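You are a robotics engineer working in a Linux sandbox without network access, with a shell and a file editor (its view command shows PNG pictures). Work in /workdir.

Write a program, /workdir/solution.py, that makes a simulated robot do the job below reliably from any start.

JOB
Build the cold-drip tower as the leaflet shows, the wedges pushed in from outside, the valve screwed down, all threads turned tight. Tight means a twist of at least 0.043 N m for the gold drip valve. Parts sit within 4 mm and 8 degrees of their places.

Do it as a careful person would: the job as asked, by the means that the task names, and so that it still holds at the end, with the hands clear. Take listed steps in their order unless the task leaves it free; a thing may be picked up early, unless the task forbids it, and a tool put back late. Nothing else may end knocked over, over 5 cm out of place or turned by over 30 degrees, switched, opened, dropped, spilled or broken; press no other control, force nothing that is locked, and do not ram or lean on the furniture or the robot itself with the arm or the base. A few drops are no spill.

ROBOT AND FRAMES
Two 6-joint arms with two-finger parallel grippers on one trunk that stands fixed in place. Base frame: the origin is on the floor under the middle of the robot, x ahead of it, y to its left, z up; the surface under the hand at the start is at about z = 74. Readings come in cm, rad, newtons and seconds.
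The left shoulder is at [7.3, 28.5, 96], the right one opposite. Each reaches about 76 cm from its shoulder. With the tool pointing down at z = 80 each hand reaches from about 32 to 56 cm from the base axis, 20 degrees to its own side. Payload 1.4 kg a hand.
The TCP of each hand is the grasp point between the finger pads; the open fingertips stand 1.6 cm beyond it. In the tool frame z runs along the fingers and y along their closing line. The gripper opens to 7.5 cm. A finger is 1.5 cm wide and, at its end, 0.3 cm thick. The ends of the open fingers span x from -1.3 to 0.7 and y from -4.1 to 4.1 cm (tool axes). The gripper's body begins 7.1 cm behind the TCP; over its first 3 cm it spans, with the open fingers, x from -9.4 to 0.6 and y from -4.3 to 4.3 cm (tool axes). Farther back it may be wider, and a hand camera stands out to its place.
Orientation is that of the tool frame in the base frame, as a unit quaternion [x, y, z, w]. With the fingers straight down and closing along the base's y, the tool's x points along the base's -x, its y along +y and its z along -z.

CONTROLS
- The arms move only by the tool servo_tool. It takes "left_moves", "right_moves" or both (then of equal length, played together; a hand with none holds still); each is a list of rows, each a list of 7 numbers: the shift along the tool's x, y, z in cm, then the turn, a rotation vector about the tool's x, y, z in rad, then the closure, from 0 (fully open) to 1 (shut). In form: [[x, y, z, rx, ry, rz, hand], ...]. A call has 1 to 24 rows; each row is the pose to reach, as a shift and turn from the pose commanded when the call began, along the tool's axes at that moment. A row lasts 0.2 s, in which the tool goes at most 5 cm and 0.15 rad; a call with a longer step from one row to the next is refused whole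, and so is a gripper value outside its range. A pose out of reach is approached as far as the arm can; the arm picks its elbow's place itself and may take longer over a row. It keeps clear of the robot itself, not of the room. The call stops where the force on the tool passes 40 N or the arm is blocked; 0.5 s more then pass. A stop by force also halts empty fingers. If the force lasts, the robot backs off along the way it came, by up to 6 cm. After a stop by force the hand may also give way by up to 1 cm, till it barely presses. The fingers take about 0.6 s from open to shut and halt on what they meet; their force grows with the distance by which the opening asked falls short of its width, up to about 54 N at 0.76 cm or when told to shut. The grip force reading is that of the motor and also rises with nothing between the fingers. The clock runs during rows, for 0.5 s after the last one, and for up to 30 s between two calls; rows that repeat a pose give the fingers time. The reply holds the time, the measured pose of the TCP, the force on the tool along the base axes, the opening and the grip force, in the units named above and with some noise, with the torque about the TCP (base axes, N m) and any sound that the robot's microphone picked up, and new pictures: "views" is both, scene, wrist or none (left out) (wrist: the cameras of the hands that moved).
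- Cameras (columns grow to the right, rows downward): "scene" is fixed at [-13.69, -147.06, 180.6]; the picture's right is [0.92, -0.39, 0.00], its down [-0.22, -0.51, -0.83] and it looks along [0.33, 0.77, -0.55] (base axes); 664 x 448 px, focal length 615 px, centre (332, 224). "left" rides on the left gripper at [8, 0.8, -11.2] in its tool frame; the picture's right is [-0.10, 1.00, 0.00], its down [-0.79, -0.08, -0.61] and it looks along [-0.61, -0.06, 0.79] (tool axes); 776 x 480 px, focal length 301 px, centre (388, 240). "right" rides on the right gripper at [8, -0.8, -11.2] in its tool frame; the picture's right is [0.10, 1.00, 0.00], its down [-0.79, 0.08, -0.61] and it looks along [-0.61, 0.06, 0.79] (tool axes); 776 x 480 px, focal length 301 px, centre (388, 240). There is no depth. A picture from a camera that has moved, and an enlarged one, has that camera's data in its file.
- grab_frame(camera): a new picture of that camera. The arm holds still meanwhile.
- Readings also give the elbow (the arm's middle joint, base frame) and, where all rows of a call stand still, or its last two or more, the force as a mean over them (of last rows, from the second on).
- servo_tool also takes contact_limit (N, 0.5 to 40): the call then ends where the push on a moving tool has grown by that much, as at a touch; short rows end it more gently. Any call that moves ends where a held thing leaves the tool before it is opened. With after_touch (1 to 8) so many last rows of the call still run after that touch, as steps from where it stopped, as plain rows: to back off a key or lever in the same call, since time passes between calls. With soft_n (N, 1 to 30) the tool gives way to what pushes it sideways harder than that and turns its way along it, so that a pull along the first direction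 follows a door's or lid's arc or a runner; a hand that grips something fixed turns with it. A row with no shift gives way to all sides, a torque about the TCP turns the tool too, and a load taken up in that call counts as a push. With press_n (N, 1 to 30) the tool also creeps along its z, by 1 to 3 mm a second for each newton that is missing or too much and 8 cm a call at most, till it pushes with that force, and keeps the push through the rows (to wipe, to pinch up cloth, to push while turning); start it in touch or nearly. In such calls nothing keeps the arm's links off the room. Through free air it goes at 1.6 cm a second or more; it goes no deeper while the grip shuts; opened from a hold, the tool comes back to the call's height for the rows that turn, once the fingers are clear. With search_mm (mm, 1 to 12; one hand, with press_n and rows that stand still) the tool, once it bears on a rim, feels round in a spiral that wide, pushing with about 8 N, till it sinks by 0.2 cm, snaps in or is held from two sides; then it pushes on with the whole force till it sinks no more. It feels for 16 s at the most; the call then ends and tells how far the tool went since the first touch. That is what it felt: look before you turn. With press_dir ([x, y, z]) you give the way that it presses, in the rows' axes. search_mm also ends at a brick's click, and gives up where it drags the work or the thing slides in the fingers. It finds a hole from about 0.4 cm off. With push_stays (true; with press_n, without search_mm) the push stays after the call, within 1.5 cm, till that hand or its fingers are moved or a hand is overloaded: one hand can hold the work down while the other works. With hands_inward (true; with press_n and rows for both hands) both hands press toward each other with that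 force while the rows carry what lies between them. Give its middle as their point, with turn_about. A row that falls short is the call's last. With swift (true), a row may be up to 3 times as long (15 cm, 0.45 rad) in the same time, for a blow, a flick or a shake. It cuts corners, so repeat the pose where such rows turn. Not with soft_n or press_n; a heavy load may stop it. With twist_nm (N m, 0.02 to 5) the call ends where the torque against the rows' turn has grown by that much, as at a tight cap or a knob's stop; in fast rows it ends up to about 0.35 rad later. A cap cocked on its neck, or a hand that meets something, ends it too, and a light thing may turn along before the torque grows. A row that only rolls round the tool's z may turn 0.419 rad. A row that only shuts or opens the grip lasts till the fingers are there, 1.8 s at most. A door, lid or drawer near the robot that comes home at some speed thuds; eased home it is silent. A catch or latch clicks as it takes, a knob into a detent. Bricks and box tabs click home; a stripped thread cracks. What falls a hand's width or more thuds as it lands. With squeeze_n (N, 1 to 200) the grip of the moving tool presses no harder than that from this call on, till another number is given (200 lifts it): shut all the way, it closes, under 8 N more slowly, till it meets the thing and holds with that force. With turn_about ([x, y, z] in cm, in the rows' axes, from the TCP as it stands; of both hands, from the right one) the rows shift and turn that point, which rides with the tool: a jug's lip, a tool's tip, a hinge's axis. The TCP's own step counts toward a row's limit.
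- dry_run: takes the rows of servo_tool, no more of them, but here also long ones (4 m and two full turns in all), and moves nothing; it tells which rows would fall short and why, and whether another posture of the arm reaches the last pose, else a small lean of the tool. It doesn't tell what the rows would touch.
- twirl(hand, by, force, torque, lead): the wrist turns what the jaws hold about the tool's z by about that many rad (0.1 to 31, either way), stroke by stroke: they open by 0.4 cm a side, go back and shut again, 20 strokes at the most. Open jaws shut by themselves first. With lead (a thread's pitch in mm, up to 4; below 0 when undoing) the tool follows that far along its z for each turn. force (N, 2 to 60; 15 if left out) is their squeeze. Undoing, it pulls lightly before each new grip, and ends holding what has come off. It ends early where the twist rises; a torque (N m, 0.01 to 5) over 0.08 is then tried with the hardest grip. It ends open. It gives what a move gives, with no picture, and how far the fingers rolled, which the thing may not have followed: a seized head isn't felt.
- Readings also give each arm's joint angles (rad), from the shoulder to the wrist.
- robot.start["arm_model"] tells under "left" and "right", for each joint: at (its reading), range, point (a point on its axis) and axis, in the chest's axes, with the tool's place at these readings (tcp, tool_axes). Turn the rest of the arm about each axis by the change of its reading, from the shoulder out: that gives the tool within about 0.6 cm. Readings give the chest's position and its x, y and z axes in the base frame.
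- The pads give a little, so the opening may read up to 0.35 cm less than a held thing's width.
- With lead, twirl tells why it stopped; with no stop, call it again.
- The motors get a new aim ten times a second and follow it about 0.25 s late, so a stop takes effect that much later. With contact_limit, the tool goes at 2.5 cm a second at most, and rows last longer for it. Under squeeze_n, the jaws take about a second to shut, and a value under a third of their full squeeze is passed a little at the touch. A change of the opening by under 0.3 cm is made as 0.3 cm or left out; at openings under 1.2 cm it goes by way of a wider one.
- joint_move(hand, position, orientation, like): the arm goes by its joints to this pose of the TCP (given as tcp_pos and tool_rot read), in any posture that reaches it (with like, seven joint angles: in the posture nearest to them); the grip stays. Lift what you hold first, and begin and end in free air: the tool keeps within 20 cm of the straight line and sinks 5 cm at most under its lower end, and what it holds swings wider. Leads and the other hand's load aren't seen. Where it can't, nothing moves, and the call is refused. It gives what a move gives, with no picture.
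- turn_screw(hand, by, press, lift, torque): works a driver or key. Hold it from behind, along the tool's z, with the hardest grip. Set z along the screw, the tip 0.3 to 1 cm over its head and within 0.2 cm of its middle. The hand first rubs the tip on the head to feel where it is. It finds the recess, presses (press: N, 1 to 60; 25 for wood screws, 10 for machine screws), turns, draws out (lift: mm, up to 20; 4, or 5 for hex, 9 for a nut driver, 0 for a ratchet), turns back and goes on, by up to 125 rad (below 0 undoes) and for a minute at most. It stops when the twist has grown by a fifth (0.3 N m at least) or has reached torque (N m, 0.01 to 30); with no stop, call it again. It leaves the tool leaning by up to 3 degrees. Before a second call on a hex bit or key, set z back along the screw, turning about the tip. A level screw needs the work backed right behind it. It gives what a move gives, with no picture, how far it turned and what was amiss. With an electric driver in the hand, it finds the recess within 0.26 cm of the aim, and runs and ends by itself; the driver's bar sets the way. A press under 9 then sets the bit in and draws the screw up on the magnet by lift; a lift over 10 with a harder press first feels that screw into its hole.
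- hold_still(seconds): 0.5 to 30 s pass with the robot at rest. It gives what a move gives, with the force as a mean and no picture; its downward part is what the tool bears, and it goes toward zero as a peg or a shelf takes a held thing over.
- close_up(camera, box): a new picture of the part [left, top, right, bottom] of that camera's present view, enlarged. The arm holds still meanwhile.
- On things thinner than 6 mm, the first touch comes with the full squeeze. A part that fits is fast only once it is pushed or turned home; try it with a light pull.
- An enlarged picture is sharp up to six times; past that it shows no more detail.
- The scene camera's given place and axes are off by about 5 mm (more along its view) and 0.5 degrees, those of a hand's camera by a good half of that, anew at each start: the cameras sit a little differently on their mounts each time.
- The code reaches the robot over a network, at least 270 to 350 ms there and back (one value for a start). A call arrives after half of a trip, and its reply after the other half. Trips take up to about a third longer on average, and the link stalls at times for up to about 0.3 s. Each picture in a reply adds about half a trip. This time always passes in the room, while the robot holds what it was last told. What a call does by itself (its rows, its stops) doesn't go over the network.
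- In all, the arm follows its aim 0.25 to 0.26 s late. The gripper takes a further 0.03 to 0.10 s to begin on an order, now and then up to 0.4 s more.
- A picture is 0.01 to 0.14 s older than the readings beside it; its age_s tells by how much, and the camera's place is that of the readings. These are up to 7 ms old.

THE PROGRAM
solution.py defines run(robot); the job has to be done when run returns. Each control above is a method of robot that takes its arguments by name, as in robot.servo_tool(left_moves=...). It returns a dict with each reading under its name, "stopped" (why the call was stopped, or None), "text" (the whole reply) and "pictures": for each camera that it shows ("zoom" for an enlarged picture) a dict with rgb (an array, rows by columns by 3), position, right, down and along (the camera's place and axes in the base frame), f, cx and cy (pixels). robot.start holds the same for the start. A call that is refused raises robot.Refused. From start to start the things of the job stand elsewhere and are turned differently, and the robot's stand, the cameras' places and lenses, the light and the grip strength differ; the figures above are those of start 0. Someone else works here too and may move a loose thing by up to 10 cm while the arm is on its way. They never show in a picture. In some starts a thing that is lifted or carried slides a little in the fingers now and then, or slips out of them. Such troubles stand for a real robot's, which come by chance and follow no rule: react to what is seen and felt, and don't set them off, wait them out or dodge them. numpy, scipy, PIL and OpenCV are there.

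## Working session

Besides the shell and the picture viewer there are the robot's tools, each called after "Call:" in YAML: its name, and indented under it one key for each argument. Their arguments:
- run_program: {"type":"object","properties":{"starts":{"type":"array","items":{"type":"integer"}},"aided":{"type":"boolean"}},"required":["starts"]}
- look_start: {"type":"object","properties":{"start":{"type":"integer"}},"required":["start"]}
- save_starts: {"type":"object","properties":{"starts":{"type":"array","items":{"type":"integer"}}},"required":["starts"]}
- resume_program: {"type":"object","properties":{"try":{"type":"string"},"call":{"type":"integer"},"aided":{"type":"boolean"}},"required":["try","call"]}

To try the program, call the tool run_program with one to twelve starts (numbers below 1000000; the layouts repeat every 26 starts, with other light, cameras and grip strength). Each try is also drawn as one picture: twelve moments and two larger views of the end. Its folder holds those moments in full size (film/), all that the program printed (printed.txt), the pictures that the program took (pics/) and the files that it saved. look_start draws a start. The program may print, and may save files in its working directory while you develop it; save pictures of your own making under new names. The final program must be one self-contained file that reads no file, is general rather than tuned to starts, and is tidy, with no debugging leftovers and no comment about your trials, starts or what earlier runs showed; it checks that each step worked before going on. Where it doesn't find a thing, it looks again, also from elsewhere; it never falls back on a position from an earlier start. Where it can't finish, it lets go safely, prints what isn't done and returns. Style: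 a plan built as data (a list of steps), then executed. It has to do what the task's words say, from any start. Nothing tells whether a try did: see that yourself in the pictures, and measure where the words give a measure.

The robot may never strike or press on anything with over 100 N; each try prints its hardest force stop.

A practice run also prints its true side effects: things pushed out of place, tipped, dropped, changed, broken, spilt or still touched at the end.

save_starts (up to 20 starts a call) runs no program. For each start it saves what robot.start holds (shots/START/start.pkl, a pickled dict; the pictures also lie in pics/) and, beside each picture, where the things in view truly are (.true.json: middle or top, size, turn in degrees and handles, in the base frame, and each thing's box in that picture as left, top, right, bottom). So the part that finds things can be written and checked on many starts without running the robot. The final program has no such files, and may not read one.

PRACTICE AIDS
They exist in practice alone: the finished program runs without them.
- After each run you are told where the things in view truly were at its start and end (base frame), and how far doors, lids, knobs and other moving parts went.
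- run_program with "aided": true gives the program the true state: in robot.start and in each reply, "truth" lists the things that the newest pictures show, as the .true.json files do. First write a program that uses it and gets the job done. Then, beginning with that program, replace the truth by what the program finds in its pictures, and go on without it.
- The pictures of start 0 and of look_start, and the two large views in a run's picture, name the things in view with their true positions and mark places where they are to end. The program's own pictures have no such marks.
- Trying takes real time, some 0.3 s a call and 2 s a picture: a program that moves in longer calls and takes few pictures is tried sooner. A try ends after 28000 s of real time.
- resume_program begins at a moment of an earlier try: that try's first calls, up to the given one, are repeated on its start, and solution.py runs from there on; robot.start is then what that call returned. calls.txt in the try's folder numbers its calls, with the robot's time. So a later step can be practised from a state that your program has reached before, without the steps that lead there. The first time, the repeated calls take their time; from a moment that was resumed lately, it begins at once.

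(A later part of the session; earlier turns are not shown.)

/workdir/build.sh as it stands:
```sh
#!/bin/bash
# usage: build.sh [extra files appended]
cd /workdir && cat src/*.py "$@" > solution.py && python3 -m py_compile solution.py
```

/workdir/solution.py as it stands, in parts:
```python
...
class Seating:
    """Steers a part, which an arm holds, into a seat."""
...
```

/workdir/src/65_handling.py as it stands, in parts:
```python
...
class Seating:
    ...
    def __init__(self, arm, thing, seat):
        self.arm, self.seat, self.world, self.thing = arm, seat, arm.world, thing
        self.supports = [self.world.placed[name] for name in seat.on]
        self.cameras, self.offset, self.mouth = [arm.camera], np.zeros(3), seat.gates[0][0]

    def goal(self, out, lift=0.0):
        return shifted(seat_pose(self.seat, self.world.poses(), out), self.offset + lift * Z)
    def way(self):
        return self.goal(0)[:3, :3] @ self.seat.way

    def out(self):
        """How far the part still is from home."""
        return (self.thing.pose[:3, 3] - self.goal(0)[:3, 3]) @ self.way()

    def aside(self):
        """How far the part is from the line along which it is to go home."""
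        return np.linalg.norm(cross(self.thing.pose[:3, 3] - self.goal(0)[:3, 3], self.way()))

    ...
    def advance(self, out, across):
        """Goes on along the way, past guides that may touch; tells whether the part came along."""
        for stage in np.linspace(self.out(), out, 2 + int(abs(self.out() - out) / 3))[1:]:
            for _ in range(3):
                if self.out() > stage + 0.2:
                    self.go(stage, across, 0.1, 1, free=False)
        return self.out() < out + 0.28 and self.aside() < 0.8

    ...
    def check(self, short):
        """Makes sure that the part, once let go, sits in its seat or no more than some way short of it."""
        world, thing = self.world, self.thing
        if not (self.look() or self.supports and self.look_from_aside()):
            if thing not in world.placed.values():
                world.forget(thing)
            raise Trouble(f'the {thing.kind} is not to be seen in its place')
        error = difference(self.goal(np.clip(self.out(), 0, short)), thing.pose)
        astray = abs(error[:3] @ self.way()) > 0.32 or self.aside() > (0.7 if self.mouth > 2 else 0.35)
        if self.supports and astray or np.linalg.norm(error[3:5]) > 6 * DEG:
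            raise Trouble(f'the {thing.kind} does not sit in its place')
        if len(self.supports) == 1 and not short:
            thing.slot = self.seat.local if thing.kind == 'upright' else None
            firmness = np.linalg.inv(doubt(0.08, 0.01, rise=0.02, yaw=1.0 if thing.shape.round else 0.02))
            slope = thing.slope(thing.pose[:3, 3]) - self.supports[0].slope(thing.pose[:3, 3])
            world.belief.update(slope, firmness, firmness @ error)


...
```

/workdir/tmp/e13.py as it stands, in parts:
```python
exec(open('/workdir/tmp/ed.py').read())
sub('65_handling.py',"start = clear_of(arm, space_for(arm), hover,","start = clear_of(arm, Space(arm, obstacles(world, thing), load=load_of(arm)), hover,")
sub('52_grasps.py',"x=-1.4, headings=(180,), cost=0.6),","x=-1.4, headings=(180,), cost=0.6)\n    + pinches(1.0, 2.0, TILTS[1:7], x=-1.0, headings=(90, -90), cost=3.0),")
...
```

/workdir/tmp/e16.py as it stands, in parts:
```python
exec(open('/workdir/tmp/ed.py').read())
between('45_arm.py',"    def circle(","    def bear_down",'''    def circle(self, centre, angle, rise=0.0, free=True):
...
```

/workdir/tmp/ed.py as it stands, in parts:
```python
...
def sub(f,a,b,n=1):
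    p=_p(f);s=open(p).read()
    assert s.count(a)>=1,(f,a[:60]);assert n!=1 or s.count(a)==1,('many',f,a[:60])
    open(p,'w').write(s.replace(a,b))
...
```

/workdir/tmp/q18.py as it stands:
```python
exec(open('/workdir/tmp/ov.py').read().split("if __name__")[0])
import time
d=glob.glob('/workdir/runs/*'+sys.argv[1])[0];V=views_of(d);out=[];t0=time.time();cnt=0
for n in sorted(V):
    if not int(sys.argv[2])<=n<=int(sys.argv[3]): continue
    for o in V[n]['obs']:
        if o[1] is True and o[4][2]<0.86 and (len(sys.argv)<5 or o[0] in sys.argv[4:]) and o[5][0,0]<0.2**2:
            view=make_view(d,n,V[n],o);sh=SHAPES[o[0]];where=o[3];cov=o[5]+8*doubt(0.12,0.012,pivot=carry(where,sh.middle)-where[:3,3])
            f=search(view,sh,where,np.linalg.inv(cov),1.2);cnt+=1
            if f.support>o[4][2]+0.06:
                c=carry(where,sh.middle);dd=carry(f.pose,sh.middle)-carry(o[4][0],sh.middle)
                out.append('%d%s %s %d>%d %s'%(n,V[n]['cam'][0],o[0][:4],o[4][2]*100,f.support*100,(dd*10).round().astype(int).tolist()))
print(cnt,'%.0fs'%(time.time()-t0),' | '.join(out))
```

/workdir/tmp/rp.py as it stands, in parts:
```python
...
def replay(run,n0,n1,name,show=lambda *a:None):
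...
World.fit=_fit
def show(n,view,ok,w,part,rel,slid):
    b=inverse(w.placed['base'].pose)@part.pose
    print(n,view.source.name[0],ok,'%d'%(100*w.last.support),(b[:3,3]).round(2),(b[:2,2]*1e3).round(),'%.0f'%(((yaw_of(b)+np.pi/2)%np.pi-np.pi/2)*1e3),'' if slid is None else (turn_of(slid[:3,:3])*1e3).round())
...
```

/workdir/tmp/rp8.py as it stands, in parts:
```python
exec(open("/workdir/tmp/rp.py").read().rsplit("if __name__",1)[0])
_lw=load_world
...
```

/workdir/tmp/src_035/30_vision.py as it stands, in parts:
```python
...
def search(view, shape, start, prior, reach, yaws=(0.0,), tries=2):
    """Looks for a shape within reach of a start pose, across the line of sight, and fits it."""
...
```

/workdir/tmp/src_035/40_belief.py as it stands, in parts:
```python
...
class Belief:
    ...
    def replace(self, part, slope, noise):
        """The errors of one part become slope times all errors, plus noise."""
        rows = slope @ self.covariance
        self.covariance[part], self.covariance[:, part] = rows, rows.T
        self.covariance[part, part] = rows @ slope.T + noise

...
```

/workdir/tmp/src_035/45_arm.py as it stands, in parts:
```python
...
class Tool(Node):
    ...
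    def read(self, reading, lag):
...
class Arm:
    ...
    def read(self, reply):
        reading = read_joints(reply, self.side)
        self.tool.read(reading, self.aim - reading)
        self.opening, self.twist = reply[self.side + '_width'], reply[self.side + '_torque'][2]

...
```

```bash
cd /workdir && grep -E "check|STEP|DROP" runs/035_start8/log.txt | cut -c1-130 | sed -n 4,40p; timeout 300 python3 tmp/q18.py 035_start8 220 1500 upright | cut -c1-2500
```

```text
 116  170.7 STEP set the base
 144  220.6   DROP wedge True gate 0.3 out 0.12 [0.9 0.8]  r:wed90
 147  225.4   check [ 1.   0.5 -0.8  7.2 -8.4  2. ]  r:wed96
 176  269.1   DROP dish True gate 0.3 out 0.13 [1.  0.7]  r:dis83
 180  276.1   check [ 0.7  1.  -0.7 -0.5 -2.3  0.8]  r:dis84
 213  333.9   DROP base True gate 0.3 out 0.23 [ 1.  -1.8]  l:bas92
 220  344.8   check [ 1.1  0.5  0.3 -0.3  1.4  3.6]  l:bas90
 221  346.8 STEP first upright
 278  426.3   DROP upright True gate 1.6 out 1.41 [ 0.4 -0.9]  l:bas- l:upr100 r:bas95 r:upr88
 285  435.6   check [ 0.2  0.4  0.  -1.4 -1.5 -0. ] :bas- l:upr100 r:bas89 r:upr97
 286  438.2 STEP second upright
 335  505.6   DROP upright True gate 1.6 out 1.07 [ 0.7 -0.2]  r:upr94 l:bas- l:upr100 r:bas89 r:upr95
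 342  514.9   check [ 0.3 -0.1 -0.   5.  -4.2  1.3] :bas- l:upr100 r:bas91 r:upr94
 343  517.5 STEP dish
 472  684.2   DROP dish True gate 0.45 out -0.01 [1.  1.2]  r:bas90 r:dis90 l:bas98 l:dis80
 477  693.2   check [1.4 0.2 0.2 0.4 1.1 1.7] bas60 r:dis100 l:bas97 l:dis80
 478  695.9 STEP carafe
 512  746.6   DROP carafe True gate 1.1 out 0.8 [ 1.5 -0.1]  r:dis87 r:car92 l:dis59 l:car84
 519  756.2   check [ 0.6 -0.1 -0.1  4.5  0.9 -0.8] :dis97 r:car91 l:dis60 l:car90
 520  758.7 STEP collar
 568  833.7   DROP collar True gate 0.8 out 0.47 [1.4 0.1]  r:car- r:col96 l:car87 l:col77
 575  843.2   check [-0.4 -0.2  0.1 -5.  -0.5 18.2] :car- r:col100 l:car70 l:col76
 576  845.7 STEP short shelf
 607  900.4   DROP short shelf True gate 0.3 out 0.05 [0.9 1. ]  l:sho89
 610  905.3   check [ 0.7  1.2 -0.5  2.3  1.9  3.2]  l:sho98
 683  996.8   DROP short shelf True gate 12.6 out 12.27 [-0.6  1.5] 90 r:upr- r:sho87 r:upr- r:upr91 r:sho90
 703 1016.2   DROP short shelf False gate 9.5 out 9.55 [ 0.2 -0.8] 82 r:upr- r:sho88 r:upr- r:upr88 r:sho94
 718 1030.1   DROP short shelf True gate 9.5 out 9.21 [-0.5  0.8] 82 r:upr- r:sho86 r:upr- r:upr88 r:sho95
 755 1069.3   check [-0.1  0.3 -2.2  4.3  8.9  0.8] r:sho96 r:upr- r:upr87 r:sho97
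 756 1073.3 STEP brewing glass
 794 1138.7   DROP brewing glass True gate 2.6 out 2.16 [2.5 0.5]  r:sho- r:bre43 l:sho80 l:bre33! l:bre47
 801 1148.7   check [ 0.7  0.4 -0.6  5.8  3.  -1.5] :sho94 r:bre81 l:sho87 l:bre61
 802 1151.4 STEP basket
 852 1223.8   DROP basket True gate 3.84 out 3.6 [1.3 0.3]  r:bre93 r:bas74 l:bre59 l:bas45
 864 1238.7   DROP basket True gate 1.04 out 0.69 [0.8 0.2]  r:bre- r:bas- l:bre60 l:bas60
 877 1255.0   check [ -0.5   0.3  -0.1 -14.1   4.1  -8.9] r:bre- r:bas74 l:bre46 l:bas60
 878 1258.0 STEP spreader
63 5s 368s upri 83>89 [0, 0, 0] | 639r upri 83>93 [-1, 1, 2] | 668r upri 85>94 [0, -1, 3] | 678r upri 82>92 [0, -1, 3] | 711l upri 66>84 [0, 0, -1] | 778r upri 79>85 [2, 1, 1] | 899r upri 62>71 [0, 0, 0] | 956r upri 71>89 [-1, 1, 2] | 1017r upri 74>90 [0, 1, 3] | 1022r upri 77>93 [0, 1, 3] | 1024l upri 60>67 [1, 1, 3] | 1027r upri 76>94 [0, 1, 3] | 1042r upri 68>93 [0, 3, 4] | 1047r upri 75>94 [0, 1, 3] | 1049l upri 53>85 [1, 1, 2] | 1054l upri 66>89 [1, 1, 2] | 1057r upri 76>93 [0, 1, 3] | 1182r upri 73>84 [-2, 2, 4] | 1185r upri 69>88 [-2, 2, 4] | 1186r upri 68>90 [-1, 2, 5] | 1356r upri 82>90 [1, 0, 0] | 1418r upri 63>70 [1, 1, 0] | 1440l upri 84>90 [0, 0, -1] | 1449l upri 75>92 [0, 0, -1] | 1455l upri 66>90 [0, 0, -1]
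```

```bash
cd /workdir && cat > tmp/q19.py <<'E'
import glob,re,collections
D=collections.defaultdict(list);T=collections.Counter()
for f in sorted(glob.glob('/workdir/runs/03[1-9]_start*/log.txt')+glob.glob('/workdir/runs/04*_start*/log.txt')):
    run=f.split('/')[-2].replace('_start','.')
    for l in open(f):
        m=re.search(r'DROP (.*) (True|False) gate (\S+) out (\S+)',l)
        if m:
            k=(m[1],float(m[3]));T[k]+=1
            if m[2]=='False': D[k].append((run,round(float(m[4])-k[1],2)))
for k in T:
    by=collections.defaultdict(list)
    for r,v in D[k]: by[r].append(int(v*100))
    print(k,T[k],len(D[k]),' '.join('%s%s'%(r,str(v).replace(' ','')) for r,v in by.items()))
E
python3 tmp/q19.py; grep -n "Seat(" src/*.py | cut -c1-220
```

```text
('upright', 1.6) 98 44 031.3[8,7,9,4,7,7,-11,7,7,8,8,7,8,-13,8,8,8,-13,9,8,9,9,9,9,8,9,11,9,9,9,10,10,10,11,-13] 031.4[-1,-15,-9] 031.5[30,15,14,-9] 032.9[-5] 033.3[14]
('dish', 0.45) 27 1 033.17[-5]
('carafe', 1.1) 27 1 035.10[5]
('collar', 0.8) 33 7 035.9[105,99,61,33,57,57,22]
('short shelf', 12.6) 28 0 
('short shelf', 9.5) 39 10 033.3[14,10,26,25,21,14] 033.8[8,18] 035.11[7] 035.8[5]
('brewing glass', 2.6) 24 0 
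('basket', 3.84) 25 0 
('basket', 1.04) 25 0 
('spreader', 0.65) 24 0 
('long shelf', 3.1) 53 23 033.8[63,72,71,40,-3,6,1,-9,20,15,14] 035.17[-6,-5] 035.8[31,38,19,30,39,35,34,38,40,27]
('blue glass', 2.6) 17 0 
('lid', 0.72) 17 0 
('valve', 6.95) 17 0 
('wedge', 0.3) 24 7 031.7[22,16,16,18,16,17,10]
('base', 0.3) 83 59 032.10[31] 032.3[92,89,94,89,90,92,90,88,74,76,74,73,71,75,72,73,61,62,61,57,57,60,60,60] 033.3[125,139,123,160,181,182,183,183,175,174,173,171,171,168,168,168,161,154,151,152,147,148,147,143,132,127,120,123,123,121,121,123,112,35]
('upright', 0.3) 1 0 
('lid', 0.3) 3 0 
('dish', 0.3) 4 0 
('valve', 0.3) 2 0 
('short shelf', 0.3) 11 0 
('long shelf', 0.3) 2 2 035.11[52,50]
src/52_grasps.py:74:    return Seat('the table', kind, (), where, ((0.3, 0.4),), where[2, :3])
src/52_grasps.py:155:    Seat('first upright', 'upright', ('base',), pose((-SLOT_AT, 0, 0.4)), ((1.6, 0.07),)),
src/52_grasps.py:156:    Seat('second upright', 'upright', ('base',), pose((SLOT_AT, 0, 0.4)), ((1.6, 0.07),)),
src/52_grasps.py:157:    Seat('dish', 'dish', ('base',), pose(1.55 * Z), ((0.45, 0.09),)),
src/52_grasps.py:158:    Seat('carafe', 'carafe', ('dish',), pose(0.4 * Z), ((1.1, 0.12),)),
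src/52_grasps.py:159:    Seat('collar', 'collar', ('carafe',), pose(5.4 * Z), ((0.8, 0.07),)),
src/52_grasps.py:160:    Seat('short shelf', 'short shelf', UPRIGHTS, pose(LOWER_SHOULDER * Z), ((12.6, 0.09), (9.5, 0.1))),
src/52_grasps.py:161:    Seat('brewing glass', 'brewing glass', ('short shelf',), pose(-1.4 * Z), ((2.6, 0.15),)),
src/52_grasps.py:162:    Seat('basket', 'basket', ('brewing glass',), pose(1.46 * Z), ((3.84, 0.25), (1.04, 0.12))),
src/52_grasps.py:163:    Seat('spreader', 'spreader', ('basket',), pose(4.05 * Z), ((0.65, 0.12),)),
src/52_grasps.py:164:    Seat('long shelf', 'long shelf', UPRIGHTS, pose(UPPER_SHOULDER * Z), ((3.1, 0.09),)),
src/52_grasps.py:165:    Seat('first wedge', 'wedge', ('long shelf', 'first upright'), flat_pose(-0.6, 0, 0, 1.28), ((2.4, 0.07),), -X, 1.0),
src/52_grasps.py:166:    Seat('second wedge', 'wedge', ('long shelf', 'second upright'), flat_pose(0.6, 0, np.pi, 1.28), ((2.4, 0.07),), -X, 1.0),
src/52_grasps.py:167:    Seat('blue glass', 'blue glass', ('long shelf',), pose(-1.4 * Z), ((2.6, 0.15),)),
src/52_grasps.py:168:    Seat('lid', 'lid', ('blue glass',), pose(6.78 * Z), ((0.72, 0.06),)),
src/52_grasps.py:169:    Seat('valve', 'valve', ('lid',), pose(-5.18 * Z), ((6.95, 0.1),), Z, 0.25),
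```

```bash
cd /workdir && cat > tmp/q20.py <<'E'
exec(open('/workdir/tmp/rp.py').read().split("def show(")[0])
last={}
def show(n,view,ok,w,part,rel,slid): last[n]=rel[:3,3]
run,n0,n1,name=sys.argv[1],int(sys.argv[2]),int(sys.argv[3]),sys.argv[4]
replay(run,n0,n1,name,show)
print(' '.join('%d:%s'%(n,(last[n]*10).round(1).tolist()) for n in map(int,sys.argv[5:]) if n in last))
E
time python3 tmp/q20.py 035_start8 924 1180 'long shelf' 977 987 1007 1017 1027 1047 1057 1087 1097 1112 1137 1157 1172
```

```text
977:[0.4, -1.1, 34.6] 987:[0.8, -1.9, 33.2] 1007:[0.6, -0.3, 34.1] 1017:[0.3, -0.2, 0.4] 1027:[0.3, -0.3, -0.3] 1047:[0.7, -0.4, 0.0] 1057:[0.6, -0.7, -0.2] 1087:[-3.6, 3.6, 32.8] 1097:[-3.5, 3.8, 32.7] 1112:[1.6, 0.3, 31.0] 1137:[0.0, 4.8, 32.7] 1157:[-3.4, -1.3, 33.7] 1172:[2.6, 1.1, 33.4]
real	0m16.832s
user	0m15.614s
sys	0m0.283s
```

```bash
cd /workdir && python3 - <<'E'
exec(open('/workdir/tmp/ed.py').read())
sub('65_handling.py',"""        self.cameras, self.offset, self.mouth = [arm.camera], np.zeros(3), seat.gates[0][0]
""","""        self.cameras, self.offset, self.mouth = [arm.camera], np.zeros(3), seat.gates[0][0]
        self.near_enough = 0.45 if self.mouth > 2 and not seat.short else 0.3
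""")
sub('65_handling.py',"return self.out() < out + 0.28 and self.aside() < 0.8","return self.out() < out + self.near_enough - 0.02 and self.aside() < 0.8")
sub('65_handling.py',"astray = abs(error[:3] @ self.way()) > 0.32 or","astray = abs(error[:3] @ self.way()) > self.near_enough + 0.02 or")
E
./build.sh exp/h.py; cat src/72_dragging.py; cat tmp/dry.py
```

```text
# ---------------------------------------------------------------- drawing in what cannot be taken

OUT_OF_REACH = 10.0
TIP = both_fingers([(0.65, 0.276, 1.6), (-0.42, 0.276, 1.6)], 0.0)
Rake = namedtuple('Rake', 'point setbacks push')
Rake.__doc__ = "A point of a part, how far behind it a corner of the shut fingers may be set, and the push that keeps it in a hollow."
RAKES = {'lid': Rake((0, 0, 1.9), (0.1,), 5.0), 'collar': Rake((0, 0, 2.05), (0.0,), 3.0), 'dish': Rake((0, 0, 1.65), (0.0,), 4.0),
         'wedge': Rake((-0.8, 0, 0.45), (1.6, 2.0, 2.5, 3.0), 0.0), 'spreader': Rake((0, 0, 0.75), (1.3, 1.8, 2.3), 0.0)}


def least_taking_cost(world, thing, where, things):
    return min(taking_costs(arm, thing, where, things).min() for arm in world.arms)


def corner_down():
    """Tool poses whose lowest point, a square corner of the shut fingers, is at the origin."""
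    angles = itertools.product(range(0, 360, 15), (15, 30, 42, 52, 60, 66), (0, 30, -30, 55, -55, 72, -72))
    axes = np.array([tool_axes(heading * DEG, tilt * DEG) @ turn(Z * roll * DEG) for heading, tilt, roll in angles])
    return np.array([pose(-min(TIP @ rotation.T, key=lambda corner: corner[2]), rotation) for rotation in axes])


def free_shifts(world, thing):
    """Straight ways along the table that are free for a thing."""
    things, start = obstacles(world, thing), thing.pose
    least = min(room_at(thing.shape, start, things) - 0.1, 1.0)
    for angle in np.arange(24) * 15 * DEG:
        for distance in np.arange(1, 11):
            shift = distance * turn(Z * angle) @ X
            if room_at(thing.shape, shifted(start, shift), things) < least or not world.within(thing.corners + shift, 1.0):
                break
            if distance in (4, 7, 10):
                yield shift


def plan_drag(world, thing, most_strain):
    """The arm, the tool's pose and the shift of the best way to drag a thing toward where it can be taken, if there is one."""
    things, rake, corners, options = obstacles(world, thing), RAKES[thing.kind], corner_down(), [(np.inf,)]
    shifts = [(least_taking_cost(world, thing, shifted(thing.pose, 0.7 * shift), {}) + np.linalg.norm(shift) / 10
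               + least_taking_cost(world, thing, shifted(thing.pose, shift), things), shift) for shift in free_shifts(world, thing)]
    shifts = sorted((option for option in shifts if option[0] < 6 * TOO_COSTLY), key=lambda option: option[0])[:8]
    for (cost, shift), setback, arm in itertools.product(shifts, rake.setbacks, world.arms):
        tools = pose(carry(thing.pose, rake.point) - setback * unit(shift)) @ corners
        way = shift + unit(shift) * max(setback - 1, 0)
        joints = arm.solve(np.stack([tools, backed(tools, STANDOFF), pose(way / 2) @ tools, pose(way) @ tools], 1))
        margin = arm.margin(joints).min(1)
        usable = np.flatnonzero(margin > 0)
        if len(usable):
            usable = usable[Space(arm, {thing: thing.pose}, 0.0).clearance(joints[usable, 0]) > 0.4]
        if len(usable):
            room = Space(arm, things, 0.0).clearance(joints[usable], 2.5, wary=True).reshape(len(usable), -1).min(1)
            strains = strain_of(arm, tools[usable], room, margin[usable])
            totals = np.where(strains < most_strain, cost + strains + 2 * (setback + tools[usable, 2, 2]), np.inf)
            options.append((totals.min(), arm, tools[usable[totals.argmin()]], way))
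    return min(options, key=lambda option: option[0])[1:]


def find_along(world, camera, thing, way):
    """Finds a thing that may have stayed behind anywhere on its way to its believed place."""
    view = world.picture(camera, np.vstack([thing.surroundings(), thing.surroundings() - way]))
    spread = resting_doubt(thing.kind, thing.pose, 1.2, 0.5)
    fits = [world.fit(view, thing.shape, start, spread, thing)[0]
            for share in np.linspace(0, 1, 5) for start in readings(thing.kind, shifted(thing.pose, -share * way))]
    found = max(fits, key=lambda fit: fit.support * fit.share).pose
    thing.local = resting(thing.kind, *carry(found, thing.shape.middle)[:2], yaw_of(found))
    thing.loosen(spread / 4)
    sight(world, camera, thing)


def drag(thing, arm, tool, shift):
    """Sets the shut fingers' end into a hollow of a thing, or behind it, and pulls it along the table."""
    reach_for(arm, thing, Grasp(inverse(thing.pose) @ tool, 0.0, 0.0), 0.0)
    start = arm.pose
    try:
        arm.bear_down(RAKES[thing.kind].push)
        arm.glide(shifted(arm.pose, shift), 2.0, free=False)
    finally:
        arm.bear_down(0.0)
    way = difference(arm.pose, start)[:3] * (1, 1, 0)
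    thing.local = shifted(thing.local, way)
    arm.glide(shifted(arm.pose, 3 * Z), 3.0, free=False)
    back_away(arm, least=7)
    arm.grip(FULL_OPENING)
    find_along(arm.world, arm.camera, thing, way)


def draw_in(world, thing, things, most_strain=1.5 * TOO_COSTLY):
    """Drags a low part until a hand can take it from among some things; tells whether it was dragged."""
    drags = 0
    while drags < 4 and thing.kind in RAKES and least_taking_cost(world, thing, thing.pose, things) > OUT_OF_REACH:
        way = plan_drag(world, thing, most_strain)
        if not way:
            break
        drag(thing, *way)
        drags += 1
    return drags > 0
"""dry sim: kinematics with friction, synthetic fits, no contacts"""
exec(open('/workdir/tmp/fake.py').read())
exec(open('/workdir/exp/h.py').read())
import copy
class Dry:
    class Refused(Exception):pass
    def __init__(s,w,seed=0):
        s.w=w;s.rng=np.random.default_rng(seed);s.t=0;s.n=0;s.true={t:t.pose for t in w.things};s.low=(9,'')
        s.A={a.side:dict(a=a,aim=a.aim.copy(),q=a.tool.reading.copy(),w=a.opening,off=a.tool.errors[0]+s.rng.normal(size=6)*.004,sh=a.tool.outer,held=None,mount=a.camera.local) for a in w.arms}
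    def tool(s,A): return A['sh']@chain(A['q']+A['off']+A['a'].tool.MEANS[1]*Tool.levers(A['q'])[0])[0,6]
    def reply(s):
        r={'stopped':None,'time':s.t}
        for k,A in s.A.items():
            g=1 if k=='right' else -1;raw=A['q']*(g,1,1,1,-g,-g)+np.pi/2*np.array([0,0,1,1,1,0]);r[k+'_joint angles']=np.insert(raw,2,0);r[k+'_width']=A['w'];r[k+'_force']=[0,0,0];r[k+'_torque']=[0,0,0]
        return r
    def joint_move(s,hand,**k): s.A[hand]['aim']=s.A[hand]['q'].copy();s.t+=1;return s.reply()
    def hold_still(s,seconds): s.t+=seconds;return s.reply()
    def servo_tool(s,left_moves=None,right_moves=None,**k):
        for side,rows in (('left',left_moves),('right',right_moves)):
            if rows is None: continue
            A=s.A[side];T0=chain(A['aim'])[0,6];prev=np.eye(4);band=np.array([6,-.5,6,11.5,12.5,12])*1e-3+Arm.DRAG_PER_LEVER*np.abs(Tool.levers(A['q'])[0]);s.t+=.2*len(rows)+.85;assert len(rows)<=24
            for r in rows:
                M=pose(r[:3],turn(r[3:6]));d=difference(M,prev);prev=M;assert np.linalg.norm(d[:3])<=5 and np.linalg.norm(d[3:])<=.15,d
                A['aim']=joints_for(T0@M);assert np.isfinite(A['aim']).all()
                c=A['aim']-A['a'].friction(A['q']).mean(0);q=np.clip(A['q'],c-band,c+band);A['q']=q+(np.abs(q-A['q'])>1e-4)*s.rng.normal(size=6)*.001*(r is rows[-1] or r is rows[-3])
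                if A['held'] and A['held'][0] not in s.w.placed.values(): s.true[A['held'][0]]=s.tool(A)@A['held'][1]
            c=rows[-1][6];T=s.tool(A)
            if A['a'].push and A['held'] and abs(rows[-1][5])>.3: V=A['held'][0];s.true[V]=shifted(s.true[V],-.033*Z*((inverse(s.true[s.w.placed['lid']])@s.true[V])[2,3]>-5.25));A['held']=(V,inverse(T)@s.true[V])
            if A['a'].push and not A['held']:
                t=min(s.true,key=lambda t:np.linalg.norm(carry(s.true[t],t.shape.middle)-(A.get('T',T))[:3,3]));s.true[t]=shifted(s.true[t],(T-A['T'])[:3,3]*(1,1,0))
            A['T']=T
            if c<1 or not A['held'] and 'squeeze_n' not in k: A['w']=7.5*(1-c);A['held']=None
            elif not A['held'] and k.get('squeeze_n')==40:
                A['w']=3.1
                for n,t in s.w.placed.items():
                    if t.kind=='wedge': s.true[t]=seat_pose(SEATS[n],{a:s.true[b] for a,b in s.w.placed.items()}) if 0 else s.true[t]@pose(X*(Seating(A['a'],t,SEATS[n]).out()))
            elif not A['held']:
                t=min(s.true,key=lambda t:t.shape.distance(carry(inverse(s.true[t])@T,PAD[None]))[0]+9*(t.kind not in GRASPS));A['held']=(t,inverse(T)@s.true[t]);A['w']=min(GRASPS[t.kind],key=lambda g:np.abs(g.tool[2,3]-(inverse(s.true[t])@T)[2,3])).width-.1
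        return s.reply()
    def pic(s,camera,box=None):
        s.t+=.45;s.n+=1;cam=s.w.scene if camera=='scene' else s.A[camera]['a'].camera;p=dict(cam.lens);H,W=p['rgb'].shape[:2]
        if camera!='scene':
            A=s.A[camera];C=A['a'].nominal_shoulder@chain(A['q'])[0,6]@A['a'].nominal_mount;p.update(position=C[:3,3],right=C[:3,0],down=C[:3,1],along=C[:3,2])
        if box: z=W/(box[2]-box[0]);p.update(f=p['f']*z,cx=(p['cx']-box[0])*z,cy=(p['cy']-box[1])*z)
        return p
    def grab_frame(s,camera): return {'pictures':{camera:s.pic(camera)}}
    def close_up(s,camera,box): return {'pictures':{'zoom':s.pic(camera,box)}}
def dry_fit(w,view,shape,where,cov,thing=None):
    R=w.robot;view.camera=view.source.pose;view.solids=[(t.shape,t.pose) for t in w.things if t is not thing];prior=np.linalg.inv(cov+1e-8*np.eye(6))
    A=R.A.get(view.source.name);C=R.tool(A)@A['mount'] if A else view.camera;seen=view.camera@inverse(C)@R.true[thing]
    if shape.round: seen=seen@turns_of(thing.kind)[0]@flat_pose(0,0,yaw_of(inverse(seen)@where),0)
    else: seen=min(seen@turns_of(thing.kind),key=lambda p:np.linalg.norm(difference(p,where)))
    P,T,L=view.edges(shape,where)
    if len(P)<10: f=Fit(where,np.zeros((6,6)),0,0,0)
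    else:
        S=view.normals(shape,where,P,T)[2];ppc=view.focal/np.linalg.norm(carry(where,shape.middle)-view.camera[:3,3]);I=size_aside(S.T@S*min(1,25/len(P))/(.2+(.025*ppc)**2))
        f=Fit(nudged(where,np.linalg.solve(I+prior,I@difference(seen,where))),I,.9,L,(len(P)>=20)*L/view.whole_length(shape,where))
    _S['fit']=f;_S['cov']=cov;return f,prior
World.fit=dry_fit;World.search_with=lambda w,c:None
def dry(n,only=None,log=None):
    w=load_world('/workdir/tmp/W/%s.pkl'%n);w.placed={};w.last_seen={}
    if not w.all('rest'): assume_rest(w)
    for a in w.arms: a.hold=None
    R=w.robot=Dry(w);_S.update(log=open('/workdir/tmp/dry%s.txt'%n,'w'),n=0);globals()['snapshot']=lambda w,tag:note('SNAP',tag,'cpu %.0f'%time.process_time());t0=time.time();bad=[]
    for i,st in enumerate(PLAN):
        if i and (only is None or i in only):
            if not carry_out(w,st): bad.append(st.name);break
    return '%s: robot %.0fs pics %d cpu %.0fs %s'%(n,R.t,R.n,time.time()-t0,bad)
if __name__=='__main__':
    from multiprocessing import Pool
    np.set_printoptions(suppress=True,linewidth=200)
    if len(sys.argv)==2: print(dry(sys.argv[1]))
    else:
        with Pool(2) as p:
            for r in p.imap(dry,sys.argv[1:]): print(r,flush=True)
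```

```bash
cd /workdir && cat src/75_jobs.py src/90_plan.py
```

```text
# ---------------------------------------------------------------- the steps

def loose_parts(world, kind):
    """The parts of a kind that are not in their places; looks for them if none is known."""
    for attempt in range(3):
        parts = [thing for thing in world.all(kind) if thing not in world.placed.values()]
        if parts:
            return [thing for thing in parts if thing.certain] or [max(parts, key=lambda thing: thing.credit)]
        look_again(world, kind, attempt)
    raise Trouble(f'the {kind} is not to be seen')


def stopovers(world, thing):
    """Free seats for a thing on the part of the table that things were seen on, the handiest first."""
    things = obstacles(world, thing)
    spots = sorted(itertools.product(range(28, 62, 3), range(-54, 55, 3)),
                   key=lambda spot: np.hypot(spot[0] - 36, abs(spot[1]) - 15) + 25 * (spot[0] % 2 or spot[1] % 2))
    yaws = np.arange(0, 360 / KINDS[thing.kind].turns, 30) * DEG if KINDS[thing.kind].turns else [0.0]
    seats = (on_table(thing.kind, x, y, yaw) for x, y in spots for yaw in yaws)
    return (seat for seat in seats if world.within(carry(seat.local, thing.shape.corners), -1.0)
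            and room_at(thing.shape, seat.local, things) > 2.5)


def plan_move(world, thing, seat):
    """The best first move toward a seat, and where it leads: to that seat, or to a stopover for a new grasp."""
    things = obstacles(world, thing)
    taking = [taking_costs(arm, thing, thing.pose, things) for arm in world.arms]
    giving = [giving_costs(arm, seat, world.poses(), things) for arm in world.arms]
    move = best_move(world.arms, thing.kind, taking, giving)
    best, least = (move.cost, move, seat), np.min(taking) + np.min(giving) + STOPOVER_COST
    for stopover in itertools.islice(stopovers(world, thing), 80 * (thing.kind != 'upright')):
        if best[0] < least + 2 or least > 3 * TOO_COSTLY:
            break
        there = [taking_costs(arm, thing, stopover.local, things) for arm in world.arms]
        move = best_move(world.arms, thing.kind, taking, there)
        cost = move.cost + best_move(world.arms, thing.kind, there, giving).cost + STOPOVER_COST
        best = min(best, (cost, move, stopover), key=lambda option: option[0])
    return best


def put_down(arm):
    """Sets what an arm holds on a free spot of the table."""
    world, thing = arm.world, arm.held
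    hold, things = arm.hold._replace(tool=inverse(thing.local)), obstacles(world, thing)
    seats = list(itertools.islice(stopovers(world, thing), 0, 200, 1 if thing.shape.round else 3))
    tips = [carry(seat.local @ hold.tool, both_fingers(FINGER_PAD, arm.opening))[:, 2].min() for seat in seats]
    seats = [seat._replace(local=shifted(seat.local, max(TABLE + 0.2 - tip, 0) * Z)) for seat, tip in zip(seats, tips)]
    costs = [giving_costs(arm, seat, {}, things, [hold]).min() + 0.02 * rank for rank, seat in enumerate(seats)]
    if not seats:
        raise Trouble(f'there is no room for the {thing.kind} on the table')
    place(arm, seats[np.argmin(costs)])


def fetch(world, seat):
    """Picks up a part for a seat; tells the arm, and the seat or the stopover to which it is to bring the part."""
    thing, (cost, move, goal) = min(((thing, plan_move(world, thing, seat)) for thing in loose_parts(world, seat.kind)),
                                    key=lambda option: option[1][0])
    if cost > OUT_OF_REACH and draw_in(world, thing, obstacles(world, thing)):
        cost, move, goal = plan_move(world, thing, seat)
    if cost > 3 * TOO_COSTLY:
        raise Trouble(f'no hand can bring the {seat.kind} to its place')
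    pick(thing, move)
    return move.arm, goal


def bring(world, seat):
    """Brings a part of the seat's kind into the seat."""
    for _ in range(4):
        arm, goal = next(((arm, seat) for arm in world.arms if arm.held), None) or fetch(world, seat)
        try:
            place(arm, goal)
            if goal is seat:
                return
        except Awkward:
            put_down(arm)
    raise Trouble(f'the {seat.kind} cannot be taken in a way that suits its place')


def fit_part(world, name):
    bring(world, SEATS[name])


def put_aside(world, thing, giving):
    """Moves a part to a free spot away from the tower's site, from which it can later go on to its seat."""
    things, tower = obstacles(world, thing), {Standin('base', SHAPES['base']): world.site}
    draw_in(world, thing, things)
    taking, options = [taking_costs(arm, thing, thing.pose, things) for arm in world.arms], []
    seats = (seat for seat in stopovers(world, thing) if room_at(thing.shape, seat.local, tower) >= 6)
    for seat in itertools.islice(seats, 100):
        there = [taking_costs(arm, thing, seat.local, things) for arm in world.arms]
        move, nearness = best_move(world.arms, thing.kind, taking, there), 20 / np.linalg.norm((seat.local - world.site)[:2, 3])
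        options.append((move.cost + move_cost(world.arms, thing.kind, there, giving) + nearness ** 2, move, seat))
    if not options:
        raise Trouble(f'there is no room for the {thing.kind} on the table')
    _, move, seat = min(options, key=lambda option: option[0])
    if move.cost > 3 * TOO_COSTLY:
        raise Trouble(f'no hand can put the {thing.kind} aside')
    pick(thing, move)
    place(move.arm, seat)


def gather(world):
    """Draws in the parts that lie too far out, or too close to the robot, to be taken."""
    for thing in list(world.things):
        draw_in(world, thing, {}, TOO_COSTLY / 2)


def choose_site(world):
    """Settles where the hands can best build the tower; that may be where the base is."""
    base, = loose_parts(world, 'base')
    loose = obstacles(world, base)
    clearing = clearing_costs(world, loose)
    least, world.site = rehearse(world, base.pose, loose, clearing).cost - STOPOVER_COST, base.pose
    for count, site in enumerate(itertools.islice(sites(world, loose), 50)):
        if count > 15 and least < 33:
            break
        cost = rehearse(world, site, loose, clearing, least).cost
        if cost < least:
            least, world.site = cost, site


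def set_base(world):
    """Clears the site and puts the base there."""
    for arm in world.arms:
        if arm.held and arm.held.kind != 'base':
            put_down(arm)
    base, = loose_parts(world, 'base')
    loose = obstacles(world, base)
    rehearsal = rehearse(world, world.site, loose, clearing_costs(world, loose))
    for thing in rehearsal.aside:
        put_aside(world, thing, rehearsal.giving[thing.kind])
    if np.linalg.norm(difference(world.site, base.pose)[:2]) > 0.5 or abs(wrap(yaw_of(world.site) - yaw_of(base.pose), np.pi)) > 0.05:
        bring(world, on_table('base', *world.site[:2, 3], yaw_of(world.site)))
    world.placed['base'], = loose_parts(world, 'base')


# ---------------------------------------------------------------- the plan

Step = namedtuple('Step', 'name action arguments needed', defaults=((), True))
PLAN = [
    Step('look over the table', survey),
    Step('draw in what is out of reach', gather, needed=False),
    Step('choose the site', choose_site),
    Step('set the base', set_base),
    *[Step(name, fit_part, (name,)) for name in list(SEATS)[:10]],
    Step('first wedge', fit_part, ('first wedge',)),
    Step('press the first wedge home', press_wedge, ('first wedge',)),
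    Step('second wedge', fit_part, ('second wedge',)),
    Step('press the second wedge home', press_wedge, ('second wedge',)),
    *[Step(name, fit_part, (name,)) for name in ('blue glass', 'lid', 'valve')],
    Step('screw the valve down', screw_down),
    Step('see to the first wedge', see_to_wedge, ('first wedge',)),
    Step('see to the second wedge', see_to_wedge, ('second wedge',)),
]
ATTEMPTS = 7


def recover(world):
    """Brings the hands into a state from which a step can begin anew, and notes the poses at which it went wrong."""
    for arm in world.arms:
        arm.snags.append(arm.pose)
        if arm.has_lost_hold():
            world.forget(arm.held)
            arm.held = None
        back_away(arm, least=0 if arm.held else 8)
    find_lost(world)


def carry_out(world, step):
    """Tries a step until it has worked; tells whether it has."""
    for arm in world.arms:
        arm.snags.clear()
    for attempt in range(ATTEMPTS):
        try:
            if attempt:
                recover(world)
            step.action(world, *step.arguments)
            return True
        except (Trouble, world.robot.Refused, ValueError, IndexError) as trouble:
            print(f'{step.name}: {trouble}')
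    return False


def clear_hand(world, arm):
    """Sets down what a hand holds and takes it away from the work."""
    if arm.held:
        put_down(arm)
    back_away(arm)
    park(arm)


def run(robot):
    world = World(robot)
    done = sum(1 for _ in itertools.takewhile(lambda step: carry_out(world, step) or not step.needed, PLAN))
    for arm in sorted(world.arms, key=lambda arm: not arm.held):
        carry_out(world, Step(f'clear the {arm.side} hand', clear_hand, (arm,)))
    if done < len(PLAN):
        print('Not done:', ', '.join(step.name for step in PLAN[done:]))
```

```bash
cd /workdir && timeout 570 python3 tmp/dry.py 11 8 2>&1 | tail -5; grep -hE "TROUBLE|ERROR|DRAG|dragged" tmp/dry11.txt tmp/dry8.txt | cut -c1-160 | head
```

```text
11: robot 1864s pics 584 cpu 118s []
8: robot 1808s pics 597 cpu 109s []
short shelf: the fingers missed the short shelf
 823 1284.5 DRAG lid right [ 80.14 -28.36  74.87] tool z [ 0.88 -0.24 -0.41] shift [-10.   0.   0.]
 845 1326.8   dragged to [ 70.87 -28.29  74.87] -0.0
 341  525.8 TROUBLE the fingers missed the short shelf
```

```bash
cd /workdir && ./build.sh exp/h.py && python3 -c "import ast;ast.parse(open('solution.py').read());print('ok')"
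```

```text
ok
```

Call:
run_program:
  starts: [9,11,8,35,37]

```text
start 9: the program ran to its end; ended at 2243 s after 1436 calls; force stops 0; side effects: none; picture: runs/036_start9/film.png
truly, at the start (base frame, cm): walnut tower base middle [31.9, 5.2, 75.0], turned -167.0 degrees; walnut upright middle [46.0, 38.3, 86.3], turned -81.0 degrees; walnut upright middle [47.4, 29.4, 86.3], turned -81.0 degrees; bamboo wedge middle [28.1, -5.3, 74.9], turned 7.0 degrees; short walnut shelf middle [24.5, 27.9, 75.8], turned -98.0 degrees; long walnut shelf middle [33.4, 26.7, 75.8], turned -98.0 degrees; gold drip dish middle [22.5, -20.3, 74.7], turned -19.0 degrees; small glass carafe middle [40.2, -31.1, 77.1], turned -129.0 degrees; white carafe collar middle [30.9, -11.1, 74.9], turned -155.0 degrees; short brewing glass middle [51.3, -15.9, 76.6], turned -56.0 degrees; steel tea basket middle [54.8, -29.2, 76.3], turned 26.0 degrees; white drip spreader middle [42.5, -8.3, 75.0], turned 176.0 degrees; tall blue water glass middle [35.0, -49.7, 77.7], turned -6.0 degrees; round walnut lid middle [32.6, -22.8, 74.8], turned -84.0 degrees; gold drip valve middle [21.9, -43.1, 74.8], turned 178.0 degrees; beech shelf rest middle [29.0, 27.3, 74.6], turned -98.0 degrees
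truly, at the end (base frame, cm): walnut tower base middle [32.0, 6.2, 75.0], turned -150.0 degrees; walnut upright middle [25.7, 2.6, 86.3], turned -150.0 degrees; bamboo wedge middle [18.0, 14.2, 74.9], turned 122.0 degrees; walnut upright middle [38.2, 9.7, 86.3], turned -150.0 degrees; bamboo wedge middle [25.4, 2.4, 97.1], turned -150.0 degrees; short walnut shelf middle [32.0, 6.2, 86.2], turned -150.0 degrees; long walnut shelf middle [31.9, 6.2, 95.6], turned 30.0 degrees; gold drip dish middle [31.9, 6.1, 76.2], turned -35.0 degrees; small glass carafe middle [31.8, 6.1, 79.0], turned 94.0 degrees; white carafe collar middle [31.8, 6.1, 82.1], turned 171.0 degrees; short brewing glass middle [31.9, 6.2, 86.9], turned -26.0 degrees; steel tea basket middle [31.8, 6.1, 88.1], turned 56.0 degrees; white drip spreader middle [31.8, 6.1, 90.8], turned -139.0 degrees; tall blue water glass middle [35.0, -49.7, 77.7], turned -6.0 degrees; round walnut lid middle [32.6, -22.8, 74.8], turned -84.0 degrees; gold drip valve middle [21.9, -43.1, 74.8], turned 178.0 degrees
brewing glass: the stand has been moved
second wedge: the wedge is not where it was
second wedge: the wedge is not where it was
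second wedge: the wedge is not where it was
second wedge: the wedge is not where it was
second wedge: the wedge is not where it was
second wedge: the wedge is not where it was
second wedge: the wedge is not where it was
Not done: second wedge, press the second wedge home, blue glass, lid, valve, screw the valve down, see to the first wedge, see to the second wedge

start 11: the program ran to its end; ended at 2225 s after 1402 calls; force stops 0; side effects: none; picture: runs/036_start11/film.png
truly, at the start (base frame, cm): walnut tower base middle [61.3, -2.2, 75.0], turned -88.0 degrees; walnut upright middle [57.6, 31.3, 86.3], turned -82.0 degrees; bamboo wedge middle [30.7, -7.1, 74.9], turned 131.0 degrees; walnut upright middle [58.8, 22.4, 86.3], turned -82.0 degrees; bamboo wedge middle [54.5, -33.7, 74.9], turned -75.0 degrees; short walnut shelf middle [34.1, 18.6, 75.6], turned -115.0 degrees; long walnut shelf middle [47.6, 20.0, 75.8], turned -90.0 degrees; gold drip dish middle [43.3, -27.7, 74.7], turned -107.0 degrees; small glass carafe middle [60.9, -52.8, 77.1], turned -131.0 degrees; white carafe collar middle [39.0, -52.6, 74.9], turned 70.0 degrees; short brewing glass middle [56.5, -25.8, 76.6], turned -138.0 degrees; steel tea basket middle [48.6, -12.1, 76.3], turned -150.0 degrees; white drip spreader middle [48.2, -44.3, 75.0], turned 13.0 degrees; tall blue water glass middle [67.3, -42.7, 77.7], turned 46.0 degrees; round walnut lid middle [80.0, -28.3, 74.8], turned -97.0 degrees; gold drip valve middle [29.7, -41.3, 74.8], turned -148.0 degrees
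truly, at the end (base frame, cm): walnut tower base middle [37.1, -5.8, 75.0], turned -120.0 degrees; walnut upright middle [33.5, -12.0, 86.3], turned -120.0 degrees; bamboo wedge middle [40.9, 0.9, 97.1], turned 61.0 degrees; walnut upright middle [40.7, 0.4, 86.3], turned -120.0 degrees; bamboo wedge middle [33.2, -12.4, 97.1], turned -118.0 degrees; short walnut shelf middle [37.1, -5.8, 86.2], turned -120.0 degrees; long walnut shelf middle [37.1, -5.8, 95.6], turned -120.0 degrees; gold drip dish middle [36.9, -5.8, 76.2], turned -43.0 degrees; tall blue water glass middle [36.9, -5.8, 97.4], turned -27.0 degrees; round walnut lid middle [37.0, -5.8, 101.3], turned -168.0 degrees; gold drip valve middle [36.9, -5.8, 99.6], turned 85.0 degrees
brewing glass: the wedge has been moved

start 8: the program ran to its end; ended at 2759 s after 1865 calls; force stops 0; side effects: none; picture: runs/036_start8/film.png
truly, at the start (base frame, cm): walnut tower base middle [59.7, 5.9, 75.0], turned -119.0 degrees; walnut upright middle [71.8, 41.2, 86.3], turned -90.0 degrees; bamboo wedge middle [42.3, 5.8, 74.9], turned -161.0 degrees; walnut upright middle [71.7, 32.2, 86.3], turned -90.0 degrees; bamboo wedge middle [41.3, -28.8, 74.9], turned 81.0 degrees; short walnut shelf middle [35.2, 30.5, 75.8], turned 101.0 degrees; long walnut shelf middle [47.4, 33.6, 75.8], turned 80.0 degrees; gold drip dish middle [35.5, -4.9, 74.7], turned -180.0 degrees; small glass carafe middle [38.8, -44.9, 77.1], turned -132.0 degrees; white carafe collar middle [49.8, -27.9, 74.9], turned -25.0 degrees; short brewing glass middle [32.5, -29.2, 76.6], turned 22.0 degrees; steel tea basket middle [59.8, -17.0, 76.3], turned 162.0 degrees; white drip spreader middle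 [50.3, -39.1, 75.0], turned 116.0 degrees; tall blue water glass middle [50.4, -48.6, 77.7], turned -66.0 degrees; round walnut lid middle [68.0, -12.2, 74.8], turned -97.0 degrees; gold drip valve middle [45.7, -9.4, 74.8], turned 147.0 degrees
truly, at the end (base frame, cm): walnut tower base middle [41.1, 1.9, 75.0], turned -160.0 degrees; walnut upright middle [47.9, 4.4, 86.3], turned -159.0 degrees; bamboo wedge middle [34.0, -0.8, 97.1], turned -159.0 degrees; walnut upright middle [34.4, -0.6, 86.3], turned -159.0 degrees; bamboo wedge middle [48.3, 4.5, 97.1], turned 21.0 degrees; short walnut shelf middle [41.1, 1.9, 86.2], turned -160.0 degrees; long walnut shelf middle [41.2, 1.9, 95.6], turned 20.0 degrees; short brewing glass middle [41.1, 1.9, 86.9], turned 99.0 degrees; steel tea basket middle [41.1, 1.8, 88.1], turned 167.0 degrees; white drip spreader middle [41.1, 1.8, 90.8], turned -164.0 degrees; tall blue water glass middle [41.3, 1.9, 97.4], turned -149.0 degrees; round walnut lid middle [41.2, 1.9, 101.3], turned 131.0 degrees; gold drip valve middle [41.3, 1.9, 99.6], turned 103.0 degrees; beech shelf rest middle [41.3, 32.9, 74.6], turned -91.0 degrees
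dish: the brewing glass has been moved
lid: the lid does not sit in its place

start 35: the program ran to its end; ended at 2414 s after 1668 calls; force stops 0; side effects: none; picture: runs/036_start35/film.png
truly, at the start (base frame, cm): walnut tower base middle [31.9, 5.2, 75.0], turned -167.0 degrees; walnut upright middle [46.0, 38.3, 86.3], turned -81.0 degrees; bamboo wedge middle [17.3, 9.8, 74.9], turned 111.0 degrees; walnut upright middle [47.4, 29.4, 86.3], turned -81.0 degrees; bamboo wedge middle [28.1, -5.3, 74.9], turned 7.0 degrees; short walnut shelf middle [24.5, 27.9, 75.8], turned -98.0 degrees; long walnut shelf middle [33.4, 26.7, 75.8], turned -98.0 degrees; gold drip dish middle [22.5, -20.3, 74.7], turned -19.0 degrees; small glass carafe middle [40.2, -31.1, 77.1], turned -129.0 degrees; white carafe collar middle [30.9, -11.1, 74.9], turned -155.0 degrees; short brewing glass middle [51.3, -15.9, 76.6], turned -56.0 degrees; steel tea basket middle [54.8, -29.2, 76.3], turned 26.0 degrees; white drip spreader middle [42.5, -8.3, 75.0], turned 176.0 degrees; tall blue water glass middle [35.0, -49.7, 77.7], turned -6.0 degrees; round walnut lid middle [32.6, -22.8, 74.8], turned -84.0 degrees; gold drip valve middle [21.9, -43.1, 74.8], turned 178.0 degrees
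truly, at the end (base frame, cm): walnut tower base middle [31.9, 5.2, 75.0], turned -167.0 degrees; walnut upright middle [24.8, 3.7, 86.3], turned -167.0 degrees; bamboo wedge middle [17.8, 13.9, 74.9], turned 121.0 degrees; walnut upright middle [38.9, 6.8, 86.3], turned -167.0 degrees; bamboo wedge middle [24.4, 3.5, 97.1], turned -167.0 degrees; short walnut shelf middle [31.9, 5.2, 86.2], turned -167.0 degrees; long walnut shelf middle [31.9, 5.2, 95.6], turned -167.0 degrees; gold drip dish middle [31.8, 5.3, 76.2], turned -142.0 degrees; small glass carafe middle [31.8, 5.4, 79.0], turned 32.0 degrees; white carafe collar middle [31.8, 5.3, 82.1], turned 91.0 degrees; short brewing glass middle [31.8, 5.2, 86.9], turned -59.0 degrees; steel tea basket middle [31.7, 5.2, 88.1], turned 39.0 degrees; white drip spreader middle [31.8, 5.2, 90.8], turned -140.0 degrees; tall blue water glass middle [35.0, -49.7, 77.7], turned -6.0 degrees; round walnut lid middle [32.6, -22.8, 74.8], turned -84.0 degrees; gold drip valve middle [21.9, -43.1, 74.8], turned 178.0 degrees
dish: the wedge has been moved
second wedge: the wedge is not where it was
second wedge: the wedge is not where it was
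second wedge: the wedge is not where it was
second wedge: the wedge is not where it was
second wedge: the wedge is not where it was
second wedge: the wedge is not where it was
second wedge: the wedge is not where it was
Not done: second wedge, press the second wedge home, blue glass, lid, valve, screw the valve down, see to the first wedge, see to the second wedge

start 37: the program ran to its end; ended at 2184 s after 1352 calls; force stops 0; side effects: none; picture: runs/036_start37/film.png
truly, at the start (base frame, cm): walnut tower base middle [61.3, -2.2, 75.0], turned -88.0 degrees; walnut upright middle [57.6, 31.3, 86.3], turned -82.0 degrees; bamboo wedge middle [30.7, -7.1, 74.9], turned 131.0 degrees; walnut upright middle [58.8, 22.4, 86.3], turned -82.0 degrees; bamboo wedge middle [54.5, -33.7, 74.9], turned -75.0 degrees; short walnut shelf middle [34.1, 18.6, 75.6], turned -115.0 degrees; long walnut shelf middle [47.6, 20.0, 75.8], turned -90.0 degrees; gold drip dish middle [43.3, -27.7, 74.7], turned -107.0 degrees; small glass carafe middle [60.9, -52.8, 77.1], turned -131.0 degrees; white carafe collar middle [39.0, -52.6, 74.9], turned 70.0 degrees; short brewing glass middle [56.5, -25.8, 76.6], turned -138.0 degrees; steel tea basket middle [48.6, -12.1, 76.3], turned -150.0 degrees; white drip spreader middle [48.2, -44.3, 75.0], turned 13.0 degrees; tall blue water glass middle [67.3, -42.7, 77.7], turned 46.0 degrees; round walnut lid middle [80.0, -28.3, 74.8], turned -97.0 degrees; gold drip valve middle [29.7, -41.3, 74.8], turned -148.0 degrees
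truly, at the end (base frame, cm): walnut tower base middle [36.9, -6.0, 75.0], turned -120.0 degrees; walnut upright middle [33.4, -12.2, 86.3], turned -120.0 degrees; bamboo wedge middle [40.7, 0.8, 97.1], turned 61.0 degrees; walnut upright middle [40.5, 0.3, 86.3], turned -120.0 degrees; short walnut shelf middle [37.0, -6.0, 86.2], turned -120.0 degrees; long walnut shelf middle [36.9, -6.0, 95.6], turned -120.0 degrees; gold drip dish middle [36.8, -6.1, 76.2], turned -45.0 degrees; small glass carafe middle [36.7, -6.1, 79.0], turned -175.0 degrees; white carafe collar middle [36.7, -6.0, 82.1], turned -3.0 degrees; short brewing glass middle [36.9, -5.9, 86.9], turned 116.0 degrees; steel tea basket middle [36.9, -6.0, 88.1], turned -135.0 degrees; white drip spreader middle [36.9, -5.9, 90.8], turned 42.0 degrees; tall blue water glass middle [36.8, -6.0, 97.4], turned -55.0 degrees; round walnut lid middle [36.9, -6.0, 101.3], turned 164.0 degrees; gold drip valve middle [36.8, -6.0, 99.6], turned 56.0 degrees
```

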